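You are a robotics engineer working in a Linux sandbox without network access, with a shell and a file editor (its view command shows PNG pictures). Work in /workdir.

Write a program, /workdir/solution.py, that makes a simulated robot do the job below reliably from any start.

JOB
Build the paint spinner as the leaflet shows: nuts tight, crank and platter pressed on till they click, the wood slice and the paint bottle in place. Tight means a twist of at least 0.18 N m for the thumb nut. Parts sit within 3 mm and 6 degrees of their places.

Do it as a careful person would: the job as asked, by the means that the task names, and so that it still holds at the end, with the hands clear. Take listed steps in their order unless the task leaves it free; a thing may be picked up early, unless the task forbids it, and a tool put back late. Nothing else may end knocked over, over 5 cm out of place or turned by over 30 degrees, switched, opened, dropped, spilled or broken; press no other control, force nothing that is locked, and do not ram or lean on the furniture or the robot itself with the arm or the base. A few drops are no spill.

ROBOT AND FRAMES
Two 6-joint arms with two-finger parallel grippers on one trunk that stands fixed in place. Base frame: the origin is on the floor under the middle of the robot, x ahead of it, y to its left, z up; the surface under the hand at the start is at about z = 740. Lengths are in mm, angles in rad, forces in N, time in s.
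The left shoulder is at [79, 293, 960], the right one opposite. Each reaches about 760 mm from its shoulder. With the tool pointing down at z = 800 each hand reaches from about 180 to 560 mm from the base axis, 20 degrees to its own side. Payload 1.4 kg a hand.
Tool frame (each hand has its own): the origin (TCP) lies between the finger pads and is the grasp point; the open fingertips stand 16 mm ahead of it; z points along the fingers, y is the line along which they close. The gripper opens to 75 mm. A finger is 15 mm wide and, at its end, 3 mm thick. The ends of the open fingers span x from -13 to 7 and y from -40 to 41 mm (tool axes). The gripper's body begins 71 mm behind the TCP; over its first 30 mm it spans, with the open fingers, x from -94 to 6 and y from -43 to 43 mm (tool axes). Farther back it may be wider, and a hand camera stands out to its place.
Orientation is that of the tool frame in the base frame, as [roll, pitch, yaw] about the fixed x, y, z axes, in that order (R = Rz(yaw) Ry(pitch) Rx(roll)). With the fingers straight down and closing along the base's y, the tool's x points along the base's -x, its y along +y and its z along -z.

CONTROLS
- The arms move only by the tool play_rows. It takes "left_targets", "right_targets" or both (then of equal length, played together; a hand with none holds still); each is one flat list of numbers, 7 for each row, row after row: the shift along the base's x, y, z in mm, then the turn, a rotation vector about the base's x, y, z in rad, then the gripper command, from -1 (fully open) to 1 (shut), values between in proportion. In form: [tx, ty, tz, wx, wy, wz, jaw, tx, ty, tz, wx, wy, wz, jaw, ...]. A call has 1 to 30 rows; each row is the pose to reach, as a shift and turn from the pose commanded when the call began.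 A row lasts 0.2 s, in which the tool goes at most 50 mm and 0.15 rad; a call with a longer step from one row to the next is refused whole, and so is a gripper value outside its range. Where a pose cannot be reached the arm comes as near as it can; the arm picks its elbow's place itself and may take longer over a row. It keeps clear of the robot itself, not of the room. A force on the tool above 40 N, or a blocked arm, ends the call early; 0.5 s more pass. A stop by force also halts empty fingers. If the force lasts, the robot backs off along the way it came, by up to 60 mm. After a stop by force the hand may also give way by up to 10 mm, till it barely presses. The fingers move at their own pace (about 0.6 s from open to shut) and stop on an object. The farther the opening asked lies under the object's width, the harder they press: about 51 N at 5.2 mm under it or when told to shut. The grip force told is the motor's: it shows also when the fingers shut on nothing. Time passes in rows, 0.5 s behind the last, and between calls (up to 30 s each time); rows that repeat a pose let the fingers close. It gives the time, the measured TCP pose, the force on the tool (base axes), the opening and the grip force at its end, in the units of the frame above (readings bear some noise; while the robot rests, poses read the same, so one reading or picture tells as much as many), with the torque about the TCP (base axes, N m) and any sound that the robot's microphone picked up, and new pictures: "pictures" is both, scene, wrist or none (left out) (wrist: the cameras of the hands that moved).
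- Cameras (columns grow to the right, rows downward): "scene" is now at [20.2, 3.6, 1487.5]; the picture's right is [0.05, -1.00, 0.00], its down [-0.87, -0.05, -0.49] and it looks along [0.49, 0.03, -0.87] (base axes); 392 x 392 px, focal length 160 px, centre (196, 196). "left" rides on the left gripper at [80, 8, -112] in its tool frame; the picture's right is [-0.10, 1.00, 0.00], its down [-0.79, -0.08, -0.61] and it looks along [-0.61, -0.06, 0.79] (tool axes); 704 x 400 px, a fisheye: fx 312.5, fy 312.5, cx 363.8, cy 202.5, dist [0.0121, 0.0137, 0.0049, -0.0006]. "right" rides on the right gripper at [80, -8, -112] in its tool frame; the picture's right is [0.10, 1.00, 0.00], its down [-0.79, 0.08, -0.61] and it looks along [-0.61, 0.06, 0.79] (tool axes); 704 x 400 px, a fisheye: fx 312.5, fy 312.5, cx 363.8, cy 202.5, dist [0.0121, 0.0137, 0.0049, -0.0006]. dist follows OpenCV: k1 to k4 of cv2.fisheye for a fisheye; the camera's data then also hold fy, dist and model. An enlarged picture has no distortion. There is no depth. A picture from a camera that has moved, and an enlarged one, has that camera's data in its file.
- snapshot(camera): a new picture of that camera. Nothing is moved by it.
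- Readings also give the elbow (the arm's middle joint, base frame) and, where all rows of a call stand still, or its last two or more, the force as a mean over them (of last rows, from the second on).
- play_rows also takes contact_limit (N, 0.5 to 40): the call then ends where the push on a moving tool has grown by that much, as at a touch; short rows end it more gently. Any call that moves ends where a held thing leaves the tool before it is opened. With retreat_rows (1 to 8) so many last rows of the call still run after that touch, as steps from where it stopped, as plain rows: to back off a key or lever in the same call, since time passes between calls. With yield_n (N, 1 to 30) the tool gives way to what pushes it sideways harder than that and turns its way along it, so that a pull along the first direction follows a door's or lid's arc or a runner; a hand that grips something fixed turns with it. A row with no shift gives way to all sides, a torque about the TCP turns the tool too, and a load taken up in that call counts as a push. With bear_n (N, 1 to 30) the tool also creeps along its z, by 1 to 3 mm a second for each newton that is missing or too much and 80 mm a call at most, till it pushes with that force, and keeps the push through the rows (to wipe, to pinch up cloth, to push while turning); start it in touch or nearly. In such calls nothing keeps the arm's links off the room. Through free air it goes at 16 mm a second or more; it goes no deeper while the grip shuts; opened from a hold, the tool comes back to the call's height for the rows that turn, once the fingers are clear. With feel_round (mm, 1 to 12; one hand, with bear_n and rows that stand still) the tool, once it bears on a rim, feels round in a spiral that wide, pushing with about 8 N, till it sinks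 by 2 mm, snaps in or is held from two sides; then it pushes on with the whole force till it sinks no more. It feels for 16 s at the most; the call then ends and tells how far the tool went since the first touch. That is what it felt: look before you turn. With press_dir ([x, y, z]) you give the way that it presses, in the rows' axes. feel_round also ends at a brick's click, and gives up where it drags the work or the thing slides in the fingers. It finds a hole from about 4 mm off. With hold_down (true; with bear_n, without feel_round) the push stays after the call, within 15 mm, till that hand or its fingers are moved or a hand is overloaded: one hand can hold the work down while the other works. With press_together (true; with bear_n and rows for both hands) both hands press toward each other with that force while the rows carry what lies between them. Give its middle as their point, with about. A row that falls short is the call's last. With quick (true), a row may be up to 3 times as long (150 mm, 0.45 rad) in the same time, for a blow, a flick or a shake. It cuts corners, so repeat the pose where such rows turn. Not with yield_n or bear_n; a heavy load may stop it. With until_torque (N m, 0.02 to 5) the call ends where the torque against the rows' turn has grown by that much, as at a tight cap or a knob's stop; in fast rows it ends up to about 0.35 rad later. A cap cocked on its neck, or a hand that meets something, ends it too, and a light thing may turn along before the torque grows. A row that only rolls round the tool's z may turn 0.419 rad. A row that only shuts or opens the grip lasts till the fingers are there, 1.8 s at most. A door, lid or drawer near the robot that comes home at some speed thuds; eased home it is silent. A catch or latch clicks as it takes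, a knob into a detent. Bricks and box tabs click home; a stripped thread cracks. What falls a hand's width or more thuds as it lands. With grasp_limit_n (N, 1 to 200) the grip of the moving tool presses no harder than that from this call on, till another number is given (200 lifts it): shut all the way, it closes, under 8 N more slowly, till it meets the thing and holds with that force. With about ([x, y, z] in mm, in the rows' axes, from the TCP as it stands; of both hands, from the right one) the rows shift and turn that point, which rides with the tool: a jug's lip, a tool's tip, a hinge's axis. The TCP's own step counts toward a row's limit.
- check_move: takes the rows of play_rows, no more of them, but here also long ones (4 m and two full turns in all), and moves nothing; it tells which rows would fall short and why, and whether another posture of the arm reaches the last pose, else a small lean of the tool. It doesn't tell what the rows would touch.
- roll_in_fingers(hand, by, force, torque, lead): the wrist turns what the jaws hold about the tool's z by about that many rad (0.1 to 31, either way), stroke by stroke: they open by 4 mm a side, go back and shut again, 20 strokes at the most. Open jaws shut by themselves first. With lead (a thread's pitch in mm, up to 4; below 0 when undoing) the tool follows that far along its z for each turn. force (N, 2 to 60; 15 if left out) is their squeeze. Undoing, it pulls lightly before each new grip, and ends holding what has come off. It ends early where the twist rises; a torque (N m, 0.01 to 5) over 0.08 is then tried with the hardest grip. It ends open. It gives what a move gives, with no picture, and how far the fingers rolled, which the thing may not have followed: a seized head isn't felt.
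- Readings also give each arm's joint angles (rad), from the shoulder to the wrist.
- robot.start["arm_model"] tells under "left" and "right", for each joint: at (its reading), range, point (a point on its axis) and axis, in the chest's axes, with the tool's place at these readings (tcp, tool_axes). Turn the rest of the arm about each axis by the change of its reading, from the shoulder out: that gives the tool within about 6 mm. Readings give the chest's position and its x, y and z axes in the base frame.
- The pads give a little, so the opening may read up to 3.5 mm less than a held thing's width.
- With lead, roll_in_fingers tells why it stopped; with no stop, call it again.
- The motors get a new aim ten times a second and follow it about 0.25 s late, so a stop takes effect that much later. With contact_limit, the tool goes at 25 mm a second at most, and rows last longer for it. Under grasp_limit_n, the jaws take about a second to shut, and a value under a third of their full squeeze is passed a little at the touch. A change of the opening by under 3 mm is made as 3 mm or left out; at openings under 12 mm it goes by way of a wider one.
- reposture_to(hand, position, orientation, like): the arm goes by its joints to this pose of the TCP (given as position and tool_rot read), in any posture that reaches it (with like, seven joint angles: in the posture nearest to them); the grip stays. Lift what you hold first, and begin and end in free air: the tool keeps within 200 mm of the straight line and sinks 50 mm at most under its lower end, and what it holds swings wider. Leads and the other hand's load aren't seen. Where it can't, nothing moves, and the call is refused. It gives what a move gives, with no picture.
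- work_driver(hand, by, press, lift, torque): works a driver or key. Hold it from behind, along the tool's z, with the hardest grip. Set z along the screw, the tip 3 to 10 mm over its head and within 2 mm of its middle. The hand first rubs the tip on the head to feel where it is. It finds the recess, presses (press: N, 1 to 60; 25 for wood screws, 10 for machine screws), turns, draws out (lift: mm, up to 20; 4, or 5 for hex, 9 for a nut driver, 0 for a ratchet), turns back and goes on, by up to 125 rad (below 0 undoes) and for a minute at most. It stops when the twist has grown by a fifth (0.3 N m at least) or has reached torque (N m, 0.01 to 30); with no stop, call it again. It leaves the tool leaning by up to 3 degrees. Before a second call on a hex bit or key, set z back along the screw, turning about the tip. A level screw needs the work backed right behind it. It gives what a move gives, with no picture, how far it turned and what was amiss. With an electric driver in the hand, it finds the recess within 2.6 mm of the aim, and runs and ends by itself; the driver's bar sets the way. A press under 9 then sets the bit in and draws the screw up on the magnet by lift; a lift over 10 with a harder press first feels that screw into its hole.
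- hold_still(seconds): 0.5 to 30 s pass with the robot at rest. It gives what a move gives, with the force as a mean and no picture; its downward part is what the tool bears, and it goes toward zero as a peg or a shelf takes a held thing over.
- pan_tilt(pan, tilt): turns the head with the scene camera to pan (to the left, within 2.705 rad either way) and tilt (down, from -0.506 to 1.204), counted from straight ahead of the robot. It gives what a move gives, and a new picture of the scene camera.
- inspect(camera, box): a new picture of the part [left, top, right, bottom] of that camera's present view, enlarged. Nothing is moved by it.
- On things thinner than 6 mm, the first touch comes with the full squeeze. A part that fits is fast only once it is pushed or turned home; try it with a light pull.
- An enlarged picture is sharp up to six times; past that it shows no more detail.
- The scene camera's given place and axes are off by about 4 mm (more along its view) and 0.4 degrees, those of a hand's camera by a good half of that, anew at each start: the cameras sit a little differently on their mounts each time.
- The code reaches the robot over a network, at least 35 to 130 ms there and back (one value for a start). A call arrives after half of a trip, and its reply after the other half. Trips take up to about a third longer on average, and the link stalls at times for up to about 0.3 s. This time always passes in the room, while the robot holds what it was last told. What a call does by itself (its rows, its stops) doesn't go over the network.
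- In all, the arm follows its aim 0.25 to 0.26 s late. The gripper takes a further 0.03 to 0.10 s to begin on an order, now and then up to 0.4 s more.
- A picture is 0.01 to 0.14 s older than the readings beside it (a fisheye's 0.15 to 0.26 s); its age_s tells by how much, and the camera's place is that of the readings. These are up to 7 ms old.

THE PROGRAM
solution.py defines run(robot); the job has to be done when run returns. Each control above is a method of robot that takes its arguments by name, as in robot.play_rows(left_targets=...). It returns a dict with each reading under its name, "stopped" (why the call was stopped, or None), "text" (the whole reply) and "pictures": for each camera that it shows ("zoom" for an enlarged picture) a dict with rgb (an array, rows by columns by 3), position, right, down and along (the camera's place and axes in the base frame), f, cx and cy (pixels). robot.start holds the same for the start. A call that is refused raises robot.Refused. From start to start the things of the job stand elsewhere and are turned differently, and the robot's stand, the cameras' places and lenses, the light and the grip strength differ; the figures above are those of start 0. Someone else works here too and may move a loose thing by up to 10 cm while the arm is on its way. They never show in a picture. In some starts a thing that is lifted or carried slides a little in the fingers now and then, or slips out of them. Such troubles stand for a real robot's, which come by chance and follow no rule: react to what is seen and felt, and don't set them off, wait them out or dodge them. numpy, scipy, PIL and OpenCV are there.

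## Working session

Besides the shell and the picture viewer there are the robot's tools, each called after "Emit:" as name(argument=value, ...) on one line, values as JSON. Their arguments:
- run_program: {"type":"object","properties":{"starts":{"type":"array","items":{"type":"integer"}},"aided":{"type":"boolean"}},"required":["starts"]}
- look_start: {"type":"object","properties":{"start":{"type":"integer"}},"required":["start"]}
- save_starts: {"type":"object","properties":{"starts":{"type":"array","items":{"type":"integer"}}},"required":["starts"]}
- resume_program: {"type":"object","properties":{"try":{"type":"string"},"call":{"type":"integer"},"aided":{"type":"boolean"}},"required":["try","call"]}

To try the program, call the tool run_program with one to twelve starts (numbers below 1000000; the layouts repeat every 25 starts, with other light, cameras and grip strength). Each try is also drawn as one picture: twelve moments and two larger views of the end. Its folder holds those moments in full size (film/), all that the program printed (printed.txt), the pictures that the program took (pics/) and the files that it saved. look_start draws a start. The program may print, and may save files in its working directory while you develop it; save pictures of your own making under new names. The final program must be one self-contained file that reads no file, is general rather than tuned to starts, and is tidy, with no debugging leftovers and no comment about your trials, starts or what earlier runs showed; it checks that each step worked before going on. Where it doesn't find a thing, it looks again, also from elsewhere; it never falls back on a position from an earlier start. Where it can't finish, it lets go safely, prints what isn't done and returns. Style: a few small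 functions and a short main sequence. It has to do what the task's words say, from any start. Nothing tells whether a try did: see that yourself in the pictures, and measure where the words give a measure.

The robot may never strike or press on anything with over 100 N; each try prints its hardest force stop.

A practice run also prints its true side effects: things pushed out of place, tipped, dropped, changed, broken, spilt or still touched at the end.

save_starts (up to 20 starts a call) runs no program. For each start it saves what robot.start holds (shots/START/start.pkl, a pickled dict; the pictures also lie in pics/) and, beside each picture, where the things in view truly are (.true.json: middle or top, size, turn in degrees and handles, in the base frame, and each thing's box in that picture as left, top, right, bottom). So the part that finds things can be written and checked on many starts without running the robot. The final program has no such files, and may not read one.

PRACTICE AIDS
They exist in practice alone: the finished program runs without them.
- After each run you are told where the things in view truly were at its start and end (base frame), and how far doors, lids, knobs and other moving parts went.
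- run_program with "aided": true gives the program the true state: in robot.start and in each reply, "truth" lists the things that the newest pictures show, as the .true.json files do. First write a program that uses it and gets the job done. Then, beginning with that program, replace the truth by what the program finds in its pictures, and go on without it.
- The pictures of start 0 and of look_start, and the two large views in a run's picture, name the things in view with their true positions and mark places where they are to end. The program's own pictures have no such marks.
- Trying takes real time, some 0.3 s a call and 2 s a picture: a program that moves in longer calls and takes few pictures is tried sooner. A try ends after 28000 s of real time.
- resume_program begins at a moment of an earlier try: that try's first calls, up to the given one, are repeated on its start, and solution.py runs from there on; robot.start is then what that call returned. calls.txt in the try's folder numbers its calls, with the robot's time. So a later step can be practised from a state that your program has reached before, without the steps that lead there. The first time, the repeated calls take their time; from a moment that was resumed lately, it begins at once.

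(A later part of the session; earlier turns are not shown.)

```bash
cd /workdir; grep -v 'settle\|  fix\|^ *File\|^     ' runs/013_start5/notes.txt | awk 'NR>14' | cut -c1-120 | grep -v 'see base\|CHECK\|width' | head -120; grep -A22 'CARRY spacer\|CARRY sleeve' runs/013_start1/notes.txt | tail -24 | cut -c1-130 | head -14
```

```text
  55  picked [-0.6  0.  -3.4] [ 0.2 -0.  -0.3]
  82 survey 18 [438.8  59.2] -89.35
  82 CARRY washer left 0.00 True [497.9 285.8] [443.2 119.4] 1.61
  86   see washer [0.1 0.2 0.1] 0.25 0.95
  91   see washer [-0.1  0.   0.1] 0.85 0.95
  97   see washer [ 0.1 -0.7  0. ] -0.30 0.94
  97  picked [-1.2  0.  -1. ] [ 0.1 -0.3  0.3]
 101   grasp [ 0.3  0.  -0.1] [1.  2.2 0. ] 0.66 20.70
 101  hover [ 4.5 -6.2 20.4] [-0.3  2.2 -0.2]
 105   grasp [-0.  -0.   0.1] [ 0.1 -0.2  0.1] 0.68 20.70
 105  hover [ 0.5 -0.9  6. ] [0.1 0.1 0. ]
 106   sink 19.16 [-0.8  0.4] [-0.9, -0.5, 0.7]
 107   sink 4.46 [-0.2  0.4] [0.1, 0.5, 1.5]
 108   sink -0.24 [-0.1  0.1] [0.2, -1.5, 5.3]
 113  SEATED [-0.4  0.2  0.2] 0.35 0.26 0.94
 113 CARRY washer left 0.00 True [450.9 449. ] [443.9  53.1] 1.67
 117   see washer [0.2 0.  0.2] 0.09 0.94
 122   see washer [-0.1 -0.   0.1] 1.06 0.95
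 130   see washer [-0.1 -0.4  0. ] -0.05 0.92
 130  picked [ 1.7 -0.  -0.6] [ 0.1  0.  -0.1]
 134   grasp [ 1.3  0.1 -1.6] [ 1.5  4.8 -0.1] 0.60 19.30
 134  hover [-2.2 -7.8 19.8] [-1.1  4.8 -0. ]
 138   grasp [-0.9 -0.2  1.2] [ 0.1 -2.6  0.1] 0.69 19.30
 138  hover [0.2 0.2 3.3] [ 0.1 -2.3 -0.1]
 144   grasp [-0.3  0.   0.3] [-0.8 -1.1 -0. ] 0.78 19.30
 144  hover [ 0.5 -1.   6.6] [ 0.8 -1.1 -0.3]
 151   grasp [ 0.1  0.1 -0.2] [-0.4 -0.3  0. ] 0.86 19.30
 151  hover [-0.5  0.4  4.2] [ 0.4 -0.4 -0.1]
 152   sink 15.56 [-0.2  1. ] [1.8, -1.8, 0.2]
 153   sink 0.17 [-0.5  0.6] [-0.5, 0.9, 0.7]
 158  SEATED [-0.6 -0.  -0.4] 0.40 0.90 0.92
 158 CARRY washer left 0.00 True [295.1 419.1] [444.3  10.9] 1.95
 162   see washer [-0.   0.1  0.1] -0.26 0.94
 167   see washer [-0.1 -0.   0.1] 0.63 0.95
 172   see washer [-0.   0.1  0. ] 0.40 0.91
 172  picked [-1.5  0.  -1.1] [ 0.1 -0.5 -0.5]
 177   grasp [ 0.  -0.1  0.2] [ 0.2  0.5 -0. ] 0.83 19.60
 177  hover [ 8.2 -0.4 16.1] [-0.3  1.5  0.1]
 181   grasp [-0.2 -0.   0.3] [ 0.1 -0.2 -0. ] 0.79 19.60
 181  hover [ 0.7 -0.5  3.9] [-0.2  0.1 -0.4]
 182   sink 17.05 [ 0. -0.] [-0.1, 1.0, 1.7]
 183   sink 2.25 [ 0.3 -0. ] [0.3, -0.9, 1.9]
 184   sink -1.45 [0.2 0.2] [-1.1, -1.1, 5.0]
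 189  SEATED [-0.4  0.2 -0.4] 0.75 0.06 0.79
 189 CARRY large gear left 0.00 True [376.4 408.3] [443.3 119.3] 1.36
 194   see large gear [ 0.2  0.  -0.3] 0.04 0.79
 200   see large gear [-0.   0.1  0.1] 0.01 0.78
 205   see large gear [-0.4  0.4 -0.1] 0.11 0.81
 205  picked [-1.2  0.  -2.6] [ 0.  -0.1 -0. ]
 209   grasp [ 0.  -0.1 -0. ] [ 0.   0.1 -0.1] 0.79 16.50
 209  hover [ 2.  -8.5 16.1] [ 0.4  0.4 -0.1]
 213   grasp [-0.  0.  0.] [-0.  -0.  -0.1] 0.81 16.50
 213  hover [ 0.4 -1.3  5.3] [0.4 0.5 0. ]
 214   sink 9.11 [-0.5  0.2] [-2.7, 0.0, 0.6]
 215   sink -0.79 [-0.3 -0.3] [1.8, -1.7, 4.5]
 220  SEATED [ 0.2  0.1 -0.3] 0.41 0.38 0.81
 220 CARRY medium gear left 0.00 True [309.8 284.4] [443.9  53.3] 1.56
 224   see medium gear [-0.   0.   0.3] 0.07 0.75
 229   see medium gear [-0.1  0.1  0.2] 0.03 0.75
 234   see medium gear [-0.3  0.1  0.1] 0.21 0.76
 234  picked [-1.3  0.1 -1.3] [ 0.1 -0.4 -0. ]
 238   grasp [-0.  -0.   0.2] [-0.   0.2 -0.1] 0.75 16.00
 238  hover [ 3.2 -1.9 22.7] [  0.4   0.5 -11.5]
 243   grasp [ 0.   0.  -0.1] [ 0.   0.  -0.1] 0.77 16.00
 243  hover [ 0.6 -0.3  4.6] [-0.   0.3 -0.4]
 244   sink 9.83 [-0.1  0.7] [-0.5, -1.0, 0.2]
 245   sink -0.37 [0.2 0.5] [-0.3, -0.5, 3.1]
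 250  SEATED [ 0.2 -0.2  0.2] 0.36 -0.08 0.77
 250 CARRY small gear left 0.00 True [395.3 297.7] [444.2  11.1] 1.85
 254   see small gear [ 0.2 -0.  -0.2] -0.07 0.72
 259   see small gear [ 0. -0.  0.] -0.09 0.73
 264   see small gear [-0.1  1.1 -0.1] -0.54 0.76
 264  picked [-0.2 -0.  -1.8] [ 0.  -0.1  0.5]
 268   grasp [-0.1 -0.   0.3] [0.1 0.2 0.1] 0.75 16.50
 268  hover [ 2.1 -8.8 22.6] [ 0.7  0.  -7.8]
 275   grasp [-0. -0. -0.] [ 0.1 -0.1  0.1] 0.76 16.50
 275  hover [-3.6 -5.4  9.7] [ 0.2 -0.4  5.8]
 279   grasp [-0. -0.  0.] [-0.1 -0.   0. ] 0.75 16.50
 279  hover [-4.4 -2.3  5.8] [ 0.3 -0.1 -0.1]
 284   grasp [-0.  -0.   0.1] [0.  0.  0.1] 0.76 16.50
 284  hover [-4.5 -3.5  9. ] [0.1 0.1 0.1]
 286   sink 18.82 [-1.4  1.3] [-1.3, 2.4, 3.1]
 287   sink 18.42 [-1.4  1.6] [-0.6, 0.2, 5.4]
 289   circled 9.12 [ 0.1 -0.3] [0.1, -0.6, 0.1]
 290   sink -1.28 [ 0.7 -0.5] [-0.8, 0.7, 1.9]
 295  SEATED [ 0.5  0.1 -0.8] 0.06 -0.44 0.75
 295 CARRY sleeve left 0.00 True [207.6 309.7] [442.7 181.1] 2.22
 299   see sleeve [-0.  0.  0.] -0.65 0.87
 307   see sleeve [0.2 0.  0.1] -0.54 0.87
 315 Traceback (most recent call last):
    _run(LOGGED)
    ~~~~^^^^^^^^
    fit_part(bench, seat)
    ~~~~~~~~^^^^^^^^^^^^^
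    carry_out(bench, thing, carry, seat)
    ~~~~~~~~~^^^^^^^^^^^^^^^^^^^^^^^^^^^
    pick(bench, arm, thing, carry)
    ~~~~^^^^^^^^^^^^^^^^^^^^^^^^^^
    raise Failure(f"the fingers missed the {kind.name}")
<run_path>.Failure: the fingers missed the sleeve

--
 291 CARRY sleeve left 30.00 True [618.6  76.8] [468.1 -82.2] 6.85
 295   fix 295 ((288), 299) [-13.5  -3.6   6.6] [-3.8 -0.1  1.8]
 296   see sleeve [0.1 0.2 0. ] -1.77 0.76
 297   settle [-4.   0.5 -7.4] [ 2.2 -0.5  2.3]
 298   settle [ 0.1 -0.9  5. ] [ 1.4 -0.4 -0.9]
 301   fix 301 ((190), 191) [-14.9  -3.2   7.4] [-3.9 -0.2  1.8]
 302   see sleeve [-0.1 -0.1  0.1] -1.71 0.69
 303   settle [-1.  -0.5  1.9] [ 1.4 -0.4 -0.9]
 304  width 0.00 46.30 [0.0, 0.0, 1.7]
 304 Traceback (most recent call last):
  File "solution.py", line 1464, in run
    _run(LOGGED)
    ~~~~^^^^^^^^
```

```bash
cd /workdir; ls dev dev/src runs | head -80; wc -l dev/src/*.py; cat dev/src/a_geom.py dev/src/b_view.py
```

```text
dev:
an1.py
an2.py
an3.py
an4.py
an5.py
an6.py
an7.py
build.sh
devlog.py
ed.py
exp2.py
exp3.py
exp4.py
expbase.py
kin0.py
lib.py
meas.py
mont.py
old_arm.py
replay.py
rp.py
shots.py
src
t_mask.py
t_plan.py
t_survey.py

dev/src:
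a_geom.py
b_view.py
c_shape.py
d_parts.py
e_arm.py
f_survey.py
g_plan.py
h_bench.py
i_hand.py

runs:
002_start1
003_start1
005_start4
006_start29
006_start4
007_start4
008_start4
009_start16
009_start3
010_start5
011_start5
012_start1
012_start5
013_start1
013_start5
  102 dev/src/a_geom.py
  211 dev/src/b_view.py
  173 dev/src/c_shape.py
  146 dev/src/d_parts.py
  148 dev/src/e_arm.py
  105 dev/src/f_survey.py
  170 dev/src/g_plan.py
  140 dev/src/h_bench.py
  207 dev/src/i_hand.py
 1402 total
import copy
import itertools
from dataclasses import dataclass

import cv2
import numpy as np
from scipy.spatial.transform import Rotation

TABLE_Z = 740.0
DEG = np.pi / 180
UP = np.array([0.0, 0.0, 1.0])


# ---------------------------------------------------------------- poses (4 x 4 matrices, mm)

def rot(vector):
    return Rotation.from_rotvec(vector).as_matrix()


def rotvec(matrix):
    return Rotation.from_matrix(matrix).as_rotvec()


def pose(position=(0, 0, 0), rotation=np.eye(3)):
    out = np.eye(4)
    out[:3, :3], out[:3, 3] = rotation, position
    return out


def upright(x, y, z, yaw=0.0):
    return pose((x, y, z), rot(UP * yaw))


def yaw_of(frame):
    return np.arctan2(frame[1, 0], frame[0, 0])


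def inv(frame):
    return pose(-frame[:3, :3].T @ frame[:3, 3], frame[:3, :3].T)


def apply(frame, points):
    return np.asarray(points) @ frame[:3, :3].T + frame[:3, 3]


def apart(a, b):
    """Level distance between two poses."""
    return np.linalg.norm(a[:2, 3] - b[:2, 3])


def lean_of(frame):
    return np.arccos(np.clip(frame[2, 2], -1, 1))


def shifted(frame, shift):
    return pose(frame[:3, 3] + shift, frame[:3, :3])


def wrap(angle, period=2 * np.pi):
    return (angle + period / 2) % period - period / 2


def unit(vectors):
    return vectors / (np.linalg.norm(vectors, axis=-1, keepdims=True) + 1e-9)


# ---------------------------------------------------------------- kinematics

SHOULDER = {"left": np.array([60.0, 300.0, 960.0]), "right": np.array([60.0, -300.0, 960.0])}
SHOULDER_OFFSET, UPPER_ARM, FOREARM, WRIST_LINK = 20.0, 264.0, 252.2, 74.0
WRIST_IN_TOOL = np.array([-44.0, 0.0, -166.3])
TOOL_DOWN = np.diag([-1.0, 1.0, -1.0])


def tool_rotation(heading, tilt):
    """Fingers down, closing level and across the heading, tips leaning ahead by tilt."""
    return rot(UP * heading) @ rot([0, -tilt, 0]) @ TOOL_DOWN


def inverse_kinematics(side, tool):
    """Swing, shoulder, elbow bend, wrist pitch, wrist side and roll for tool poses, and the arm's stretch."""
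    x, y, z = (tool[..., :3, :3] @ WRIST_IN_TOOL + tool[..., :3, 3] - SHOULDER[side]).T
    swing = np.arctan2(y, x)
    hand = rot(-np.multiply.outer(swing, UP)) @ tool[..., :3, :3] @ TOOL_DOWN
    lean, aside = np.arctan2(-hand[..., 0, 2], hand[..., 2, 2]), np.arcsin(np.clip(-hand[..., 1, 2], -1, 1))
    roll = np.arctan2(hand[..., 1, 0], hand[..., 1, 1])
    out = np.hypot(x, y) - SHOULDER_OFFSET - WRIST_LINK * np.sin(lean)
    up = z + WRIST_LINK * np.cos(lean)
    stretch = np.hypot(out, up)
    bend = np.arccos(np.clip((stretch ** 2 - UPPER_ARM ** 2 - FOREARM ** 2) / (2 * UPPER_ARM * FOREARM), -1, 1))
    shoulder = np.arctan2(out, up) - np.arctan2(FOREARM * np.sin(bend), UPPER_ARM + FOREARM * np.cos(bend))
    return np.array([swing, shoulder, bend, np.pi - 0.240 - shoulder - bend - lean, aside, roll]), stretch


def forward_kinematics(side, joints):
    swing, shoulder, bend, pitch, aside, roll = joints
    lean = np.pi - 0.240 - shoulder - bend - pitch
    out = UPPER_ARM * np.sin(shoulder) + FOREARM * np.sin(shoulder + bend) + WRIST_LINK * np.sin(lean)
    up = UPPER_ARM * np.cos(shoulder) + FOREARM * np.cos(shoulder + bend) - WRIST_LINK * np.cos(lean)
    rotation = Rotation.from_euler("ZYX", [swing, -lean, aside]).as_matrix() @ rot(UP * roll) @ TOOL_DOWN
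    wrist = SHOULDER[side] + rot(UP * swing) @ [out + SHOULDER_OFFSET, 0, up]
    return pose(wrist - rotation @ WRIST_IN_TOOL, rotation)


# ---------------------------------------------------------------- pictures

class View:
    """A picture with its lens and the camera's pose in the world."""

    def __init__(self, picture):
        self.rgb = np.ascontiguousarray(picture["rgb"])
        self.focal, self.centre = picture["f"], np.array([picture["cx"], picture["cy"]]) - 0.5
        self.dist = picture.get("dist")
        u, _, v = np.linalg.svd(np.array([picture["right"], picture["down"], picture["along"]], float).T)
        self.frame = pose(picture["position"], u @ v)
        self.free = np.full(self.rgb.shape[:2], 255, np.uint8)
        self.smoothed = {}

    def tones(self, scale):
        """The picture smoothed for its scale in pixels a millimetre, with contrast alike in light and shade."""
        sigma = max(0.6, round(0.15 * scale, 1))
        if sigma not in self.smoothed:
            self.smoothed[sigma] = np.log(blur(self.rgb.astype(np.float32), sigma) + 25)
        return self.smoothed[sigma]

    def without(self, things, margin):
        """The same view with these things masked out."""
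        view = copy.copy(self)
        view.free = self.free.copy()
        for thing in things:
            for layer in thing.shape.layers:
                view.hide(apply(thing.frame, layer.hull), margin)
        return view

    def nudged(self, step):
        view = copy.copy(self)
        view.frame = nudged(self.frame, step, self.frame[:3, 3])
        return view

    def pixels(self, local):
        """Pixels of points given in the camera's axes; points behind it land far outside."""
        if self.dist is None:
            return self.centre + self.focal * local[..., :2] / np.maximum(local[..., 2:], 1e-3)
        radius = np.linalg.norm(local[..., :2], axis=-1, keepdims=True) + 1e-9
        angle = np.arctan2(radius, local[..., 2:])
        bent = angle * np.polyval([*self.dist[::-1], 1], angle ** 2)
        return self.centre + self.focal * local[..., :2] * np.where(angle < 1.12, bent, 9) / radius

    def project(self, points):
        return self.pixels(apply(inv(self.frame), points))

    def sample(self, image, pixels):
        return cv2.remap(image, np.clip(pixels, -9, 9999).astype(np.float32), None, cv2.INTER_LINEAR)

    def sees(self, pixels):
        return self.sample(self.free, np.atleast_3d(pixels.T).T).reshape(pixels.shape[:-1]) == 255

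    def hide(self, points, margin=2):
        """Mark the convex outline of these world points as not to be used."""
        local = apply(inv(self.frame), points)
        pixels = self.pixels(local[local[:, 2] > 5])
        pixels = pixels[np.abs(pixels).max(axis=1) < 2500]
        if len(pixels) > 2:
            hull = cv2.convexHull(np.round(pixels).astype(np.int32))
            cv2.fillConvexPoly(self.free, hull, 0)
            cv2.polylines(self.free, [hull], True, 0, 2 * margin)


def blur(image, sigma, valid=None):
    if valid is None:
        return cv2.GaussianBlur(image, (0, 0), sigma)
    weight = valid.astype(np.float32)
    return blur(image * weight[..., None], sigma) / (blur(weight, sigma)[..., None] + 1e-4)


def grain(rgb, valid):
    """Fine brightness and colour pattern of a surface, free of shading and exposure."""
    logs = np.log(rgb.astype(np.float32) + 10)
    logs = np.dstack([logs[..., 1], 2 * (logs[..., 0] - logs[..., 2])])
    return np.tanh((blur(logs, 0.9, valid) - blur(logs, 6, valid)) * 10) * valid[..., None]


def robust_step(jacobian, residual, scale, prior, offset):
    """Gauss-Newton step with Cauchy weights; prior holds the standard deviation of each unknown."""
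    step = np.zeros(len(prior))
    for width in (4, 2, 1, 1, 1):
        miss = (residual - jacobian @ step).reshape(len(residual), -1)
        weight = 1 / (1 + (miss ** 2).sum(axis=1) / (width * scale) ** 2)
        rows = (jacobian.T * np.sqrt(weight) / scale).T.reshape(-1, len(prior))
        wanted = (residual.T * np.sqrt(weight) / scale).T.ravel()
        normal = rows.T @ rows + np.diag(1 / prior ** 2)
        step = np.linalg.solve(normal, rows.T @ wanted - offset / prior ** 2)
    return step, weight, np.linalg.inv(normal)


def nudged(frame, step, pivot):
    """The frame after a small shift and a turn about the pivot."""
    return pose(pivot + step[:3], rot(step[3:])) @ pose(-pivot) @ frame


def motion_jacobian(points, pivot):
    """How points move with the six numbers that nudged() takes."""
    turn = np.cross(np.eye(3), (points - pivot)[:, None, :]).transpose(0, 2, 1)
    return np.concatenate([np.broadcast_to(np.eye(3), turn.shape), turn], axis=2)


def table_jacobian(places, eye):
    """How the table points that a camera sees move when it is nudged."""
    rays = places - eye
    level = np.broadcast_to(np.eye(2), (len(rays), 2, 2))
    return np.concatenate([level, -(rays[:, :2] / rays[:, 2:])[..., None]], axis=2) @ motion_jacobian(places, eye)


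class TableMap:
    """The table top seen from straight above, one pixel a millimetre. Its wood grain tells where a hand camera is."""

    ORIGIN, SHAPE, HALF = np.array([100, -760]), (800, 1520), 14

    def __init__(self, views):
        rows, columns = np.indices(self.SHAPE, np.float32)
        self.grid = np.dstack([rows + self.ORIGIN[0], columns + self.ORIGIN[1], 0 * rows + TABLE_Z]).astype(np.float32)
        self.eye = views[0].frame[:3, 3]
        self.rgb, self.seen = np.zeros(self.grid.shape, np.float32), np.zeros(self.SHAPE, bool)
        for view in views:
            self.paste(view)
        cy, cx = self.eye[:2] - self.ORIGIN + 0.5
        self.view = View({"rgb": self.rgb, "f": self.eye[2] - TABLE_Z, "cx": cx, "cy": cy, "position": self.eye,
                          "right": (0, 1, 0), "down": (1, 0, 0), "along": (0, 0, -1)})
        self.view.free = self.seen * np.uint8(255)
        self.grain = self.usable = None

    def paste(self, view):
        pixels = view.project(self.grid)
        rgb, inside = view.sample(view.rgb, pixels).astype(np.float32), view.sees(pixels)
        shared = inside & self.seen
        if shared.sum() > 200:
            rgb *= np.median((self.rgb[shared] + 1) / (rgb[shared] + 1), axis=0)
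        new = inside & ~self.seen
        self.rgb[new], self.seen[new] = rgb[new], True

    def cell(self, points):
        return np.clip(np.round(np.asarray(points)[..., :2] - self.ORIGIN).astype(int), 0, np.array(self.SHAPE) - 1)

    def learn_grain(self, bare):
        self.usable, self.grain = bare, grain(self.rgb, bare)

    def matches(self, view, reach):
        """Patches of the picture found again on the map: their places, shifts and how sharply these are fixed."""
        eye, half = view.frame[:3, 3], self.HALF
        span = min(420.0, 3.5 * (eye[2] - TABLE_Z))
        edge = half + reach
        low = np.maximum(self.cell(eye - span), edge)
        high = np.minimum(self.cell(eye + span), np.array(self.SHAPE) - edge - 1)
        area = np.s_[low[0]:high[0], low[1]:high[1]]
        grid = self.grid[area]
        pixels = view.project(grid)
        valid = view.sees(pixels) & (np.linalg.norm(grid[..., :2] - eye[:2], axis=2) < span)
        flat = grain(view.sample(blur(view.rgb, max(0.3, 0.4 * view.focal / (1.5 * (eye[2] - TABLE_Z)))), pixels), valid)
        whole = cv2.blur((valid & self.usable[area]).astype(np.float32), (2 * half + 1,) * 2, borderType=cv2.BORDER_CONSTANT)
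        stride = max(8, int(np.sqrt((whole > 0.9).sum() / (150 if reach > 6 else 350))))
        found = []
        for i, j in np.argwhere(whole[half:-half:stride, half:-half:stride] > 0.9) * stride + half:
            row, column = low + (i, j)
            score = cv2.matchTemplate(self.grain[row - edge:row + edge + 1, column - edge:column + edge + 1],
                                      flat[i - half:i + half + 1, j - half:j + half + 1], cv2.TM_CCORR_NORMED)
            a, b = np.unravel_index(score.argmax(), score.shape)
            if score[a, b] < 0.6 or min(a, b) == 0 or max(a, b) == 2 * reach:
                continue
            s = score[a - 1:a + 2, b - 1:b + 2].astype(float)
            cross = (s[0, 2] + s[2, 0] - s[0, 0] - s[2, 2]) / 4
            curve = np.array([[2 * s[1, 1] - s[0, 1] - s[2, 1], cross], [cross, 2 * s[1, 1] - s[1, 0] - s[1, 2]]])
            if np.linalg.eigvalsh(curve)[0] > 0.002:
                fine = np.linalg.solve(curve, [(s[2, 1] - s[0, 1]) / 2, (s[1, 2] - s[1, 0]) / 2]).clip(-1, 1)
                sharp = np.linalg.cholesky(curve / (1.02 - s[1, 1]) / 2).T
                found.append((grid[i, j], np.array([a, b]) - reach + fine, sharp))
        return [np.array(column, float) for column in zip(*found)]

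    def locate(self, view, reach):
        """Correct the view's pose; returns the covariance of the fix about the camera, or None."""
        start, offset = view.frame, np.zeros(6)
        prior = np.array([3, 3, 3, 0.02, 0.02, 0.02]) * reach / 6
        for window in [w for w in (30, 12, 5) if w <= reach] + [2]:
            found = self.matches(view, window)
            if not found or len(found[0]) < 12:
                break
            places, shifts, sharp = found
            if window > 5:
                _, agree = cv2.findHomography(places[:, :2], places[:, :2] + shifts, cv2.RANSAC, 2.0)
                if agree is None or agree.sum() < 12:
                    break
                places, shifts, sharp = (column[agree.ravel() > 0] for column in found)
            eye = view.frame[:3, 3]
            step, weight, spread = robust_step(sharp @ table_jacobian(places, eye), (sharp @ shifts[..., None])[..., 0],
                                               0.1 * window + 0.1, prior, offset)
            view.frame, offset = nudged(view.frame, step, eye), offset + step
            if window == 2 and (weight > 0.5).sum() >= 12:
                self.quality = (weight > 0.5).sum(), len(weight)
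                return spread
        view.frame = start
        return None

    def tilt_error(self, views):
        """The turn of the scene camera that makes the map agree with these located hand pictures."""
        rows, misses = [], []
        for k, view in enumerate(views):
            places, shifts, sharp = self.matches(view, 3)
            row = np.zeros((len(places), 2, 2 + 6 * len(views)))
            row[..., :2] = -table_jacobian(places, self.eye)[..., 3:5]
            row[..., 2 + 6 * k:8 + 6 * k] = table_jacobian(places, view.frame[:3, 3])
            rows.append(sharp @ row)
            misses.append((sharp @ shifts[..., None])[..., 0])
        prior = np.r_[0.01, 0.01, [10, 10, 10, 0.03, 0.03, 0.03] * len(views)]
        return robust_step(np.vstack(rows), np.vstack(misses), 0.3, prior, 0 * prior)[0][:2]
```

```bash
cd /workdir; cat dev/src/c_shape.py dev/src/d_parts.py
```

```text
# ---------------------------------------------------------------- shapes, and fitting them to pictures

def circle(radius, x=0.0, y=0.0):
    turns = np.arange(48) * np.pi / 24
    return np.c_[x + radius * np.cos(turns), y + radius * np.sin(turns)]


def rectangle(length, width):
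    corners = np.array([[1, -1], [1, 1], [-1, 1], [-1, -1]]) * [length / 2, width / 2]
    return np.linspace(corners, np.roll(corners, -1, axis=0), 6, endpoint=False, axis=1).reshape(-1, 2)


def box_points(*spans, step=np.inf):
    return np.array(list(itertools.product(*(np.linspace(a, b, 2 + int(abs(b - a) // step)) for a, b in spans))))


def cog(teeth, *flank):
    """A gear's outline from one tooth flank, given as (radius, half thickness) from root to tip."""
    tooth = [(r, -w) for r, w in flank] + list(flank[::-1])
    return np.vstack([tooth @ rot(-UP * 2 * np.pi * k / teeth)[:2, :2] for k in range(teeth)])


class Layer:
    """An anticlockwise outline, less its holes, that stands between two heights."""

    CELL, BORDER = 0.25, 20

    def __init__(self, low, high, outline, *holes):
        self.low, self.high, self.loops = low, high, [outline] + [hole[::-1] for hole in holes]
        self.hull = np.vstack([np.c_[outline, 0 * outline[:, 0] + z] for z in (low, high)])
        self.corner = outline.min(axis=0) - self.BORDER
        inside = np.zeros(np.int32((outline.max(axis=0) + self.BORDER - self.corner) / self.CELL) + 1, np.uint8)
        cv2.fillPoly(inside, [np.int32((loop - self.corner)[:, ::-1] / self.CELL * 8) for loop in self.loops], 1, shift=3)
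        self.flat = self.CELL * (cv2.distanceTransform(1 - inside, cv2.DIST_L2, 5) - cv2.distanceTransform(inside, cv2.DIST_L2, 5))

    def moved(self, frame):
        loops = [loop @ frame[:2, :2].T + frame[:2, 3] for loop in self.loops]
        return Layer(self.low + frame[2, 3], self.high + frame[2, 3], loops[0], *(hole[::-1] for hole in loops[1:]))

    def gap(self, points):
        """Distance from the layer or what lies under it."""
        cell = np.clip(np.int32((points[..., :2] - self.corner) / self.CELL + 0.5), 0, np.array(self.flat.shape) - 1)
        return np.maximum(self.flat[cell[..., 0], cell[..., 1]], points[..., 2] - self.high)

    def edges(self, eye, spacing):
        """Rows of point, tangent and outward direction along the rims and down the outline as seen from eye."""
        rows = []
        for loop in self.loops:
            sides = np.roll(loop, -1, axis=0) - loop
            ends = np.r_[0, np.cumsum(np.linalg.norm(sides, axis=1))]
            along = np.arange(spacing / 2, ends[-1], spacing)
            k = np.searchsorted(ends, along) - 1
            out = np.c_[unit(sides)[:, ::-1] * [1, -1], 0 * ends[1:]]
            points = loop[k] + unit(sides[k]) * (along - ends[k])[:, None]
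            for z in (self.high, self.low):
                rows.append(np.c_[points, 0 * k + z, unit(sides[k]), 0 * k, out[k] + UP])
            facing = ((eye[:2] - loop) * out[:, :2]).sum(axis=1) > 0
            if loop is self.loops[0]:
                for k in np.flatnonzero(facing != np.roll(facing, 1)):
                    rows += [[[*loop[k], z, *UP, *unit(out[k] + out[k - 1])]]
                             for z in np.arange(self.low + spacing / 2, self.high, spacing)]
        return np.vstack(rows)


class Shape:
    def __init__(self, *layers):
        self.layers = layers
        self.height = max(layer.high for layer in layers)
        self.hull = np.vstack([layer.hull for layer in layers])
        self.radius = np.linalg.norm(self.hull[:, :2], axis=1).max()

    def distance(self, points):
        return np.min([np.maximum(layer.gap(points), layer.low - points[..., 2]) for layer in self.layers], axis=0)

    def footprint(self):
        """Level points that fill the shape's outline."""
        points = box_points(*zip(self.hull.min(axis=0)[:2], self.hull.max(axis=0)[:2]), (0, 0), step=12)[::2]
        inside = np.min([layer.gap(points) for layer in self.layers], axis=0) < 0.5
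        return np.vstack([points[inside], max(self.layers, key=lambda layer: layer.flat.size).hull[::6] * [1, 1, 0]])

    def edges(self, frame, view, others=(), spacing=1.5):
        """Points and tangents, in the shape's frame, of the edges that the view shows."""
        eye = apply(inv(frame), view.frame[:3, 3])
        rows = np.vstack([layer.edges(eye, spacing) for layer in self.layers])
        rows = rows[view.sees(view.project(apply(frame, rows[:, :3])))]
        lifted = rows[:, :3] + 0.4 * rows[:, 6:]
        rays = lifted[:, None] + unit(eye - lifted)[:, None] * np.cumsum(np.linspace(0.3, 5, 36))[:, None]
        hidden = self.distance(rays).min(axis=1) < 0
        for other in others:
            hidden |= other.shape.distance(apply(inv(other.frame) @ frame, rays)).min(axis=1) < 0
        return rows[~hidden, :3], rows[~hidden, 3:6]


def edge_normals(view, points, tangents):
    pixels = view.project(points)
    return pixels, unit(view.project(points + 0.1 * tangents) - pixels)[:, ::-1] * [1, -1]


def scale_at(view, frame):
    return view.focal / np.linalg.norm(frame[:3, 3] - view.frame[:3, 3])


def edge_directions(view, scale):
    """For each pixel the doubled angle of the edge there, as a vector as long as the edge is clear (0 to 1)."""
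    gx, gy = (cv2.Scharr(view.tones(scale), cv2.CV_32F, *axis) / 32 * max(1, 0.3 * scale) for axis in ((1, 0), (0, 1)))
    xx, yy, xy = (gx * gx).sum(axis=2), (gy * gy).sum(axis=2), (gx * gy).sum(axis=2)
    return blur(np.dstack([xx - yy, 2 * xy]) / (xx + yy + 0.05 ** 2)[..., None], max(0.5, 0.3 * scale))


def search(view, shape, frame, reach, turns=(0.0,), others=(), directions=None):
    """The best of the shape's level shifts and turns, and how well its edges match there."""
    if directions is None:
        directions = edge_directions(view, scale_at(view, frame))
    steps = np.arange(-reach, reach + 0.1, 1.0)
    shifts = np.array([(x, y, 0) for x in steps for y in steps])
    best = (-1.0, frame)
    for turn in turns:
        turned = frame @ upright(0, 0, 0, turn)
        points, tangents = shape.edges(turned, view, others, max(1.5, shape.radius / 25))
        if len(points) < 10:
            continue
        points = apply(turned, points)
        nx, ny = edge_normals(view, points, tangents @ turned[:3, :3].T)[1].T
        found = view.sample(directions, view.project(points + shifts[:, None]))
        scores = (found * np.c_[nx * nx - ny * ny, 2 * nx * ny]).sum(axis=2).mean(axis=1)
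        if scores.max() > best[0]:
            best = scores.max(), shifted(turned, shifts[scores.argmax()])
    return best


def edge_misses(view, image, points, tangents, window):
    """How far, in mm across each edge, the picture shows it from where it is expected; how the miss changes as
    the point moves; and how clear the edge is."""
    pixels, normals = edge_normals(view, points, tangents)
    change = np.stack([((view.project(points + 0.1 * axis) - pixels) * normals).sum(axis=1) * 10 for axis in np.eye(3)], 1)
    scale = np.linalg.norm(change, axis=1) + 1e-6
    across = np.arange(-16, 17) / 12 * window
    lines = pixels[:, None] + normals[:, None] * (scale[:, None] * across)[..., None]
    beside = (normals[:, ::-1] * [1, -1] * scale[:, None] * 0.4)[:, None]
    profile = sum(view.sample(image, lines + k * beside) for k in (-1, 0, 1)) / 3
    slope = np.linalg.norm(profile[:, 2:] - profile[:, :-2], axis=2) / (window / 6 * np.minimum(scale, 3.3))[:, None]
    peaks = (slope[:, 1:-1] >= slope[:, 2:]) & (slope[:, 1:-1] > slope[:, :-2])
    k = (peaks * np.sqrt(slope[:, 1:-1]) * np.exp(-(across[2:-2] / window) ** 2)).argmax(axis=1)
    left, middle, right = (slope[np.arange(len(k)), k + n] for n in range(3))
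    miss = across[k + 2] + window / 24 * np.clip((right - left) / (2 * middle - left - right + 1e-9), -1, 1)
    clear = middle ** 2 / (middle ** 2 + 0.03 ** 2) * peaks.any(axis=1) * view.sees(lines[np.arange(len(k)), k + 2])
    return miss, change / scale[:, None], clear


def refine(views, shape, frame, prior, others=(), windows=(2.0, 1.2, 0.8)):
    """Fit the shape's edges; prior gives the freedom of shift and turn. Returns the pose and the share matched."""
    pivot, offset, share = frame[:3, 3], np.zeros(6), 0.0
    images = [view.tones(scale_at(view, frame)) for view in views]
    for window in windows:
        rows, misses, clears = [], [], []
        for view, image in zip(views, images):
            points, tangents = shape.edges(frame, view, others, 1.0)
            if len(points):
                points = apply(frame, points)
                miss, change, clear = edge_misses(view, image, points, tangents @ frame[:3, :3].T, window)
                rows.append((change[:, None] @ motion_jacobian(points, pivot))[:, 0] * np.sqrt(clear)[:, None])
                misses.append(miss * np.sqrt(clear))
                clears.append(clear)
        if not rows:
            return frame, 0.0
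        step, weight, _ = robust_step(np.vstack(rows), np.concatenate(misses), 0.1 + 0.15 * window, np.array(prior), offset)
        frame, offset, share = nudged(frame, step, pivot), offset + step, np.mean(weight * np.concatenate(clears))
    return frame, share


ON_TABLE = (1.0, 1.0, 1e-4, 1e-6, 1e-6, 0.05)


# ---------------------------------------------------------------- the kit (outlines stop short of the bevels)

BOARD_TOP, ROW_Y, WELL = 18.0, 5.0, (112.0, -43.0)
STUDS, AXLES = (-122.0, 122.0), (-60.2, 6.4, 48.5)
ROUND = 0


@dataclass(eq=False)
class Kind:
    name: str
    count: int
    tint: tuple              # logarithm of its colour over that of the table's wood
    symmetry: int            # how often it looks the same in a full turn
    width: float             # between the fingers
    tip_height: float        # of the fingertips over its underside
    shape: Shape
    grip_at: tuple = (0.0, 0.0)
    grip_turns: tuple = (0.0,)

    def alike(self, frame):
        """The poses that put such a thing in the same place."""
        count = self.symmetry or 24
        return frame[..., None, :, :] @ [upright(0, 0, 0, 2 * np.pi * k / count) for k in range(count)]


@dataclass(eq=False)
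class Thing:
    kind: Kind
    frame: np.ndarray
    shape: Shape


def gear(teeth, height):
    pitch = 1.75 * teeth
    flank = (pitch - 4.5, 2.3), (pitch - 0.4, 2.4), (pitch + 2.85, 0.7)
    return Shape(Layer(0.4, 9.6, cog(teeth, *flank)), Layer(9.6, height - 0.8, circle(8.9), circle(4.25)))


def base_shape():
    layers = [Layer(0.5, 17.5, rectangle(280, 134), circle(14.9, *WELL))]
    for places, radius, tip, height in (STUDS, 2.9, 2.0, 61.0), (AXLES, 3.95, 2.5, 45.6):
        for x in places:
            layers += [Layer(BOARD_TOP, height - 2.7, circle(radius, x, ROW_Y)),
                       Layer(height - 0.2, height, circle(tip, x, ROW_Y))]
    return Shape(*layers)


def cover_shape():
    holes = [circle(3.75, x) for x in STUDS] + [circle(9.8, x) for x in AXLES]
    return Shape(Layer(0.5, 7.5, rectangle(272, 42), *holes), Layer(7.5, 11.1, circle(14.9, AXLES[2]), holes[-1]))


def crank_shape():
    arm = np.vstack([circle(17.7)[10:39], circle(8.6, 31.4)[38:], circle(8.6, 31.4)[:11]])
    return Shape(Layer(13.5, 18.3, arm), Layer(0.8, 13.5, circle(17.5)), Layer(18.3, 37, circle(7.3, 31.4)))


def ring(low, high, *radii):
    return Layer(low, high, *map(circle, radii))


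BASE = Kind("base", 1, (0.27, 0.27, 0.3), 1, 8, 22, base_shape(), (AXLES[1], ROW_Y), tuple(np.arange(24) * 15 * DEG))
COVER = Kind("cover", 1, (-0.56, -0.07, 0.72), 1, 42, 1.5, cover_shape(), (0, 0), (0, np.pi))
GUARD = Kind("splash guard", 1, (0.11, 0.29, 0.58), ROUND, 3, 22,
             Shape(ring(0.8, 34.2, 53.9, 50.8), ring(0.8, 2.4, 50.8, 15.6)), (0, 52.4), (0, np.pi))
LARGE_GEAR = Kind("large gear", 1, (0.31, 0.29, -0.7), 24, 18, 15, gear(24, 38))
PLATTER = Kind("platter", 1, (-0.86, 0.13, 0.5), ROUND, 58, 10,
               Shape(ring(16.5, 20.1, 28.9, 25), ring(13, 16.5, 28.9), ring(0.8, 13, 13)))
MEDIUM_GEAR = Kind("medium gear", 1, (-0.72, 0, -0.18), 14, 18, 11.5, gear(14, 21))
SLICE = Kind("wood slice", 1, (0.41, 0.44, 0.48), ROUND, 48, 7, Shape(ring(15.5, 16, 22), ring(1.2, 14.5, 23.8)))
SMALL_GEAR = Kind("small gear", 1, (-0.17, -1.0, -0.88), 10, 18, 15, gear(10, 38))
CRANK = Kind("crank", 1, (0.44, 0.11, -0.18), 1, 35, 4, crank_shape(), (0, 0), (0, np.pi))
BOTTLE = Kind("paint bottle", 1, (0.19, 0.07, -1.35), ROUND, 28, 30,
              Shape(ring(1, 44, 14), ring(51.2, 61.8, 8.1), ring(61.8, 77.5, 2.4)))
NUT = Kind("thumb nut", 2, (0.1, 0.05, -0.55), ROUND, 25, 4, Shape(ring(0.8, 12.2, 12.6, 3.15)))
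WASHER = Kind("washer", 3, (0.32, 0.5, 0.8), ROUND, 22, 1.5, Shape(ring(0.8, 7.2, 11, 4.35)))
SLEEVE = Kind("sleeve", 2, (-1.2, -1.05, -0.73), ROUND, 18, 4, Shape(ring(0.8, 21.2, 8.95, 3.35)))
GEARS = LARGE_GEAR, MEDIUM_GEAR, SMALL_GEAR
KINDS = BASE, COVER, GUARD, LARGE_GEAR, PLATTER, MEDIUM_GEAR, SLICE, SMALL_GEAR, CRANK, BOTTLE, NUT, WASHER, SLEEVE


@dataclass(eq=False)
class Seat:
    """A part's place on the base, and the height over it at which the part first meets its pin or rim."""
    kind: Kind
    x: float
    y: float
    z: float
    entry: float
    yaw: float = 0.0

    def frame(self):
        return upright(self.x, self.y, self.z, self.yaw)


def leaflet_steps():
    large, medium, small = AXLES
    return [*(Seat(WASHER, x, ROW_Y, 18, 27.6) for x in AXLES),
            *(Seat(kind, x, ROW_Y, 26, 19.6) for kind, x in zip(GEARS, AXLES)),
            *(Seat(SLEEVE, x, ROW_Y, 18, 43) for x in STUDS),
            Seat(COVER, 0, ROW_Y, 40, 24),
            *(Seat(NUT, x, ROW_Y, 48, 13) for x in STUDS),
            Seat(CRANK, large, ROW_Y, 52, 12),
            Seat(GUARD, small, ROW_Y, 48, 4),
            Seat(PLATTER, small, ROW_Y, 52, 12),
            Seat(SLICE, small, ROW_Y, 68.5, 4.5),
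            Seat(BOTTLE, *WELL, 3, 15)]


# ---------------------------------------------------------------- the hand (tool frame)

# Cross-sections of a finger: z, x on the camera's side, x on the far side, thickness.
FINGER = np.array([[16, 5.6, -1.9, 2.9], [10, 6, -8.9, 3.7], [0, 7, -17.2, 4.7], [-10, 8, -23.9, 5.4],
                   [-28, 9, -34.8, 10.8], [-45, 10, -75.8, 17.1], [-60, 12, -94, 23]])
BODY = box_points((-94, 10), (-48, 48), (-68, -100), step=15)


def finger_sections(width, sign):
    return np.array([box_points((near, far), (sign * width / 2, sign * (width / 2 + thick)), (z, z))[::2]
                     for z, near, far, thick in FINGER])


def hand_points(width):
    """Points all over the fingers, the gripper's body, its camera and the camera's line of sight."""
    points = [BODY, box_points((68, 94), (-22, 22), (-98, -126), step=11), np.linspace((28, 0, -35), (80, 0, -112), 10)]
    for z in np.r_[16:-12:-3, -15:-60:-6]:
        near, far, thick = (np.interp(-z, -FINGER[:, 0], column) for column in FINGER.T[1:])
        side = box_points((near, far - 3), (width / 2, width / 2 + thick), (z, z), step=7)[::2]
        points += [side, side * [1, -1, 1]]
    return np.vstack(points)


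class FingerOutline:
    """The edges of the fingers that stand out in the hand's own picture."""

    def __init__(self, width):
        corners = [finger_sections(width, sign)[:-1] for sign in (1, -1)]
        lines = [np.vstack([c[::-1, 2], c[:1, 0], c[:, 1]]) for c in corners]
        ends = np.vstack([np.stack([line[:-1], line[1:]], axis=1) for line in lines])
        self.points = np.linspace(ends[:, 0], ends[:, 1], 17)[1::2].reshape(-1, 3)
        self.tangents = np.tile(unit(ends[:, 1] - ends[:, 0]), (8, 1))

    def edges(self, *_):
        return self.points, self.tangents
```

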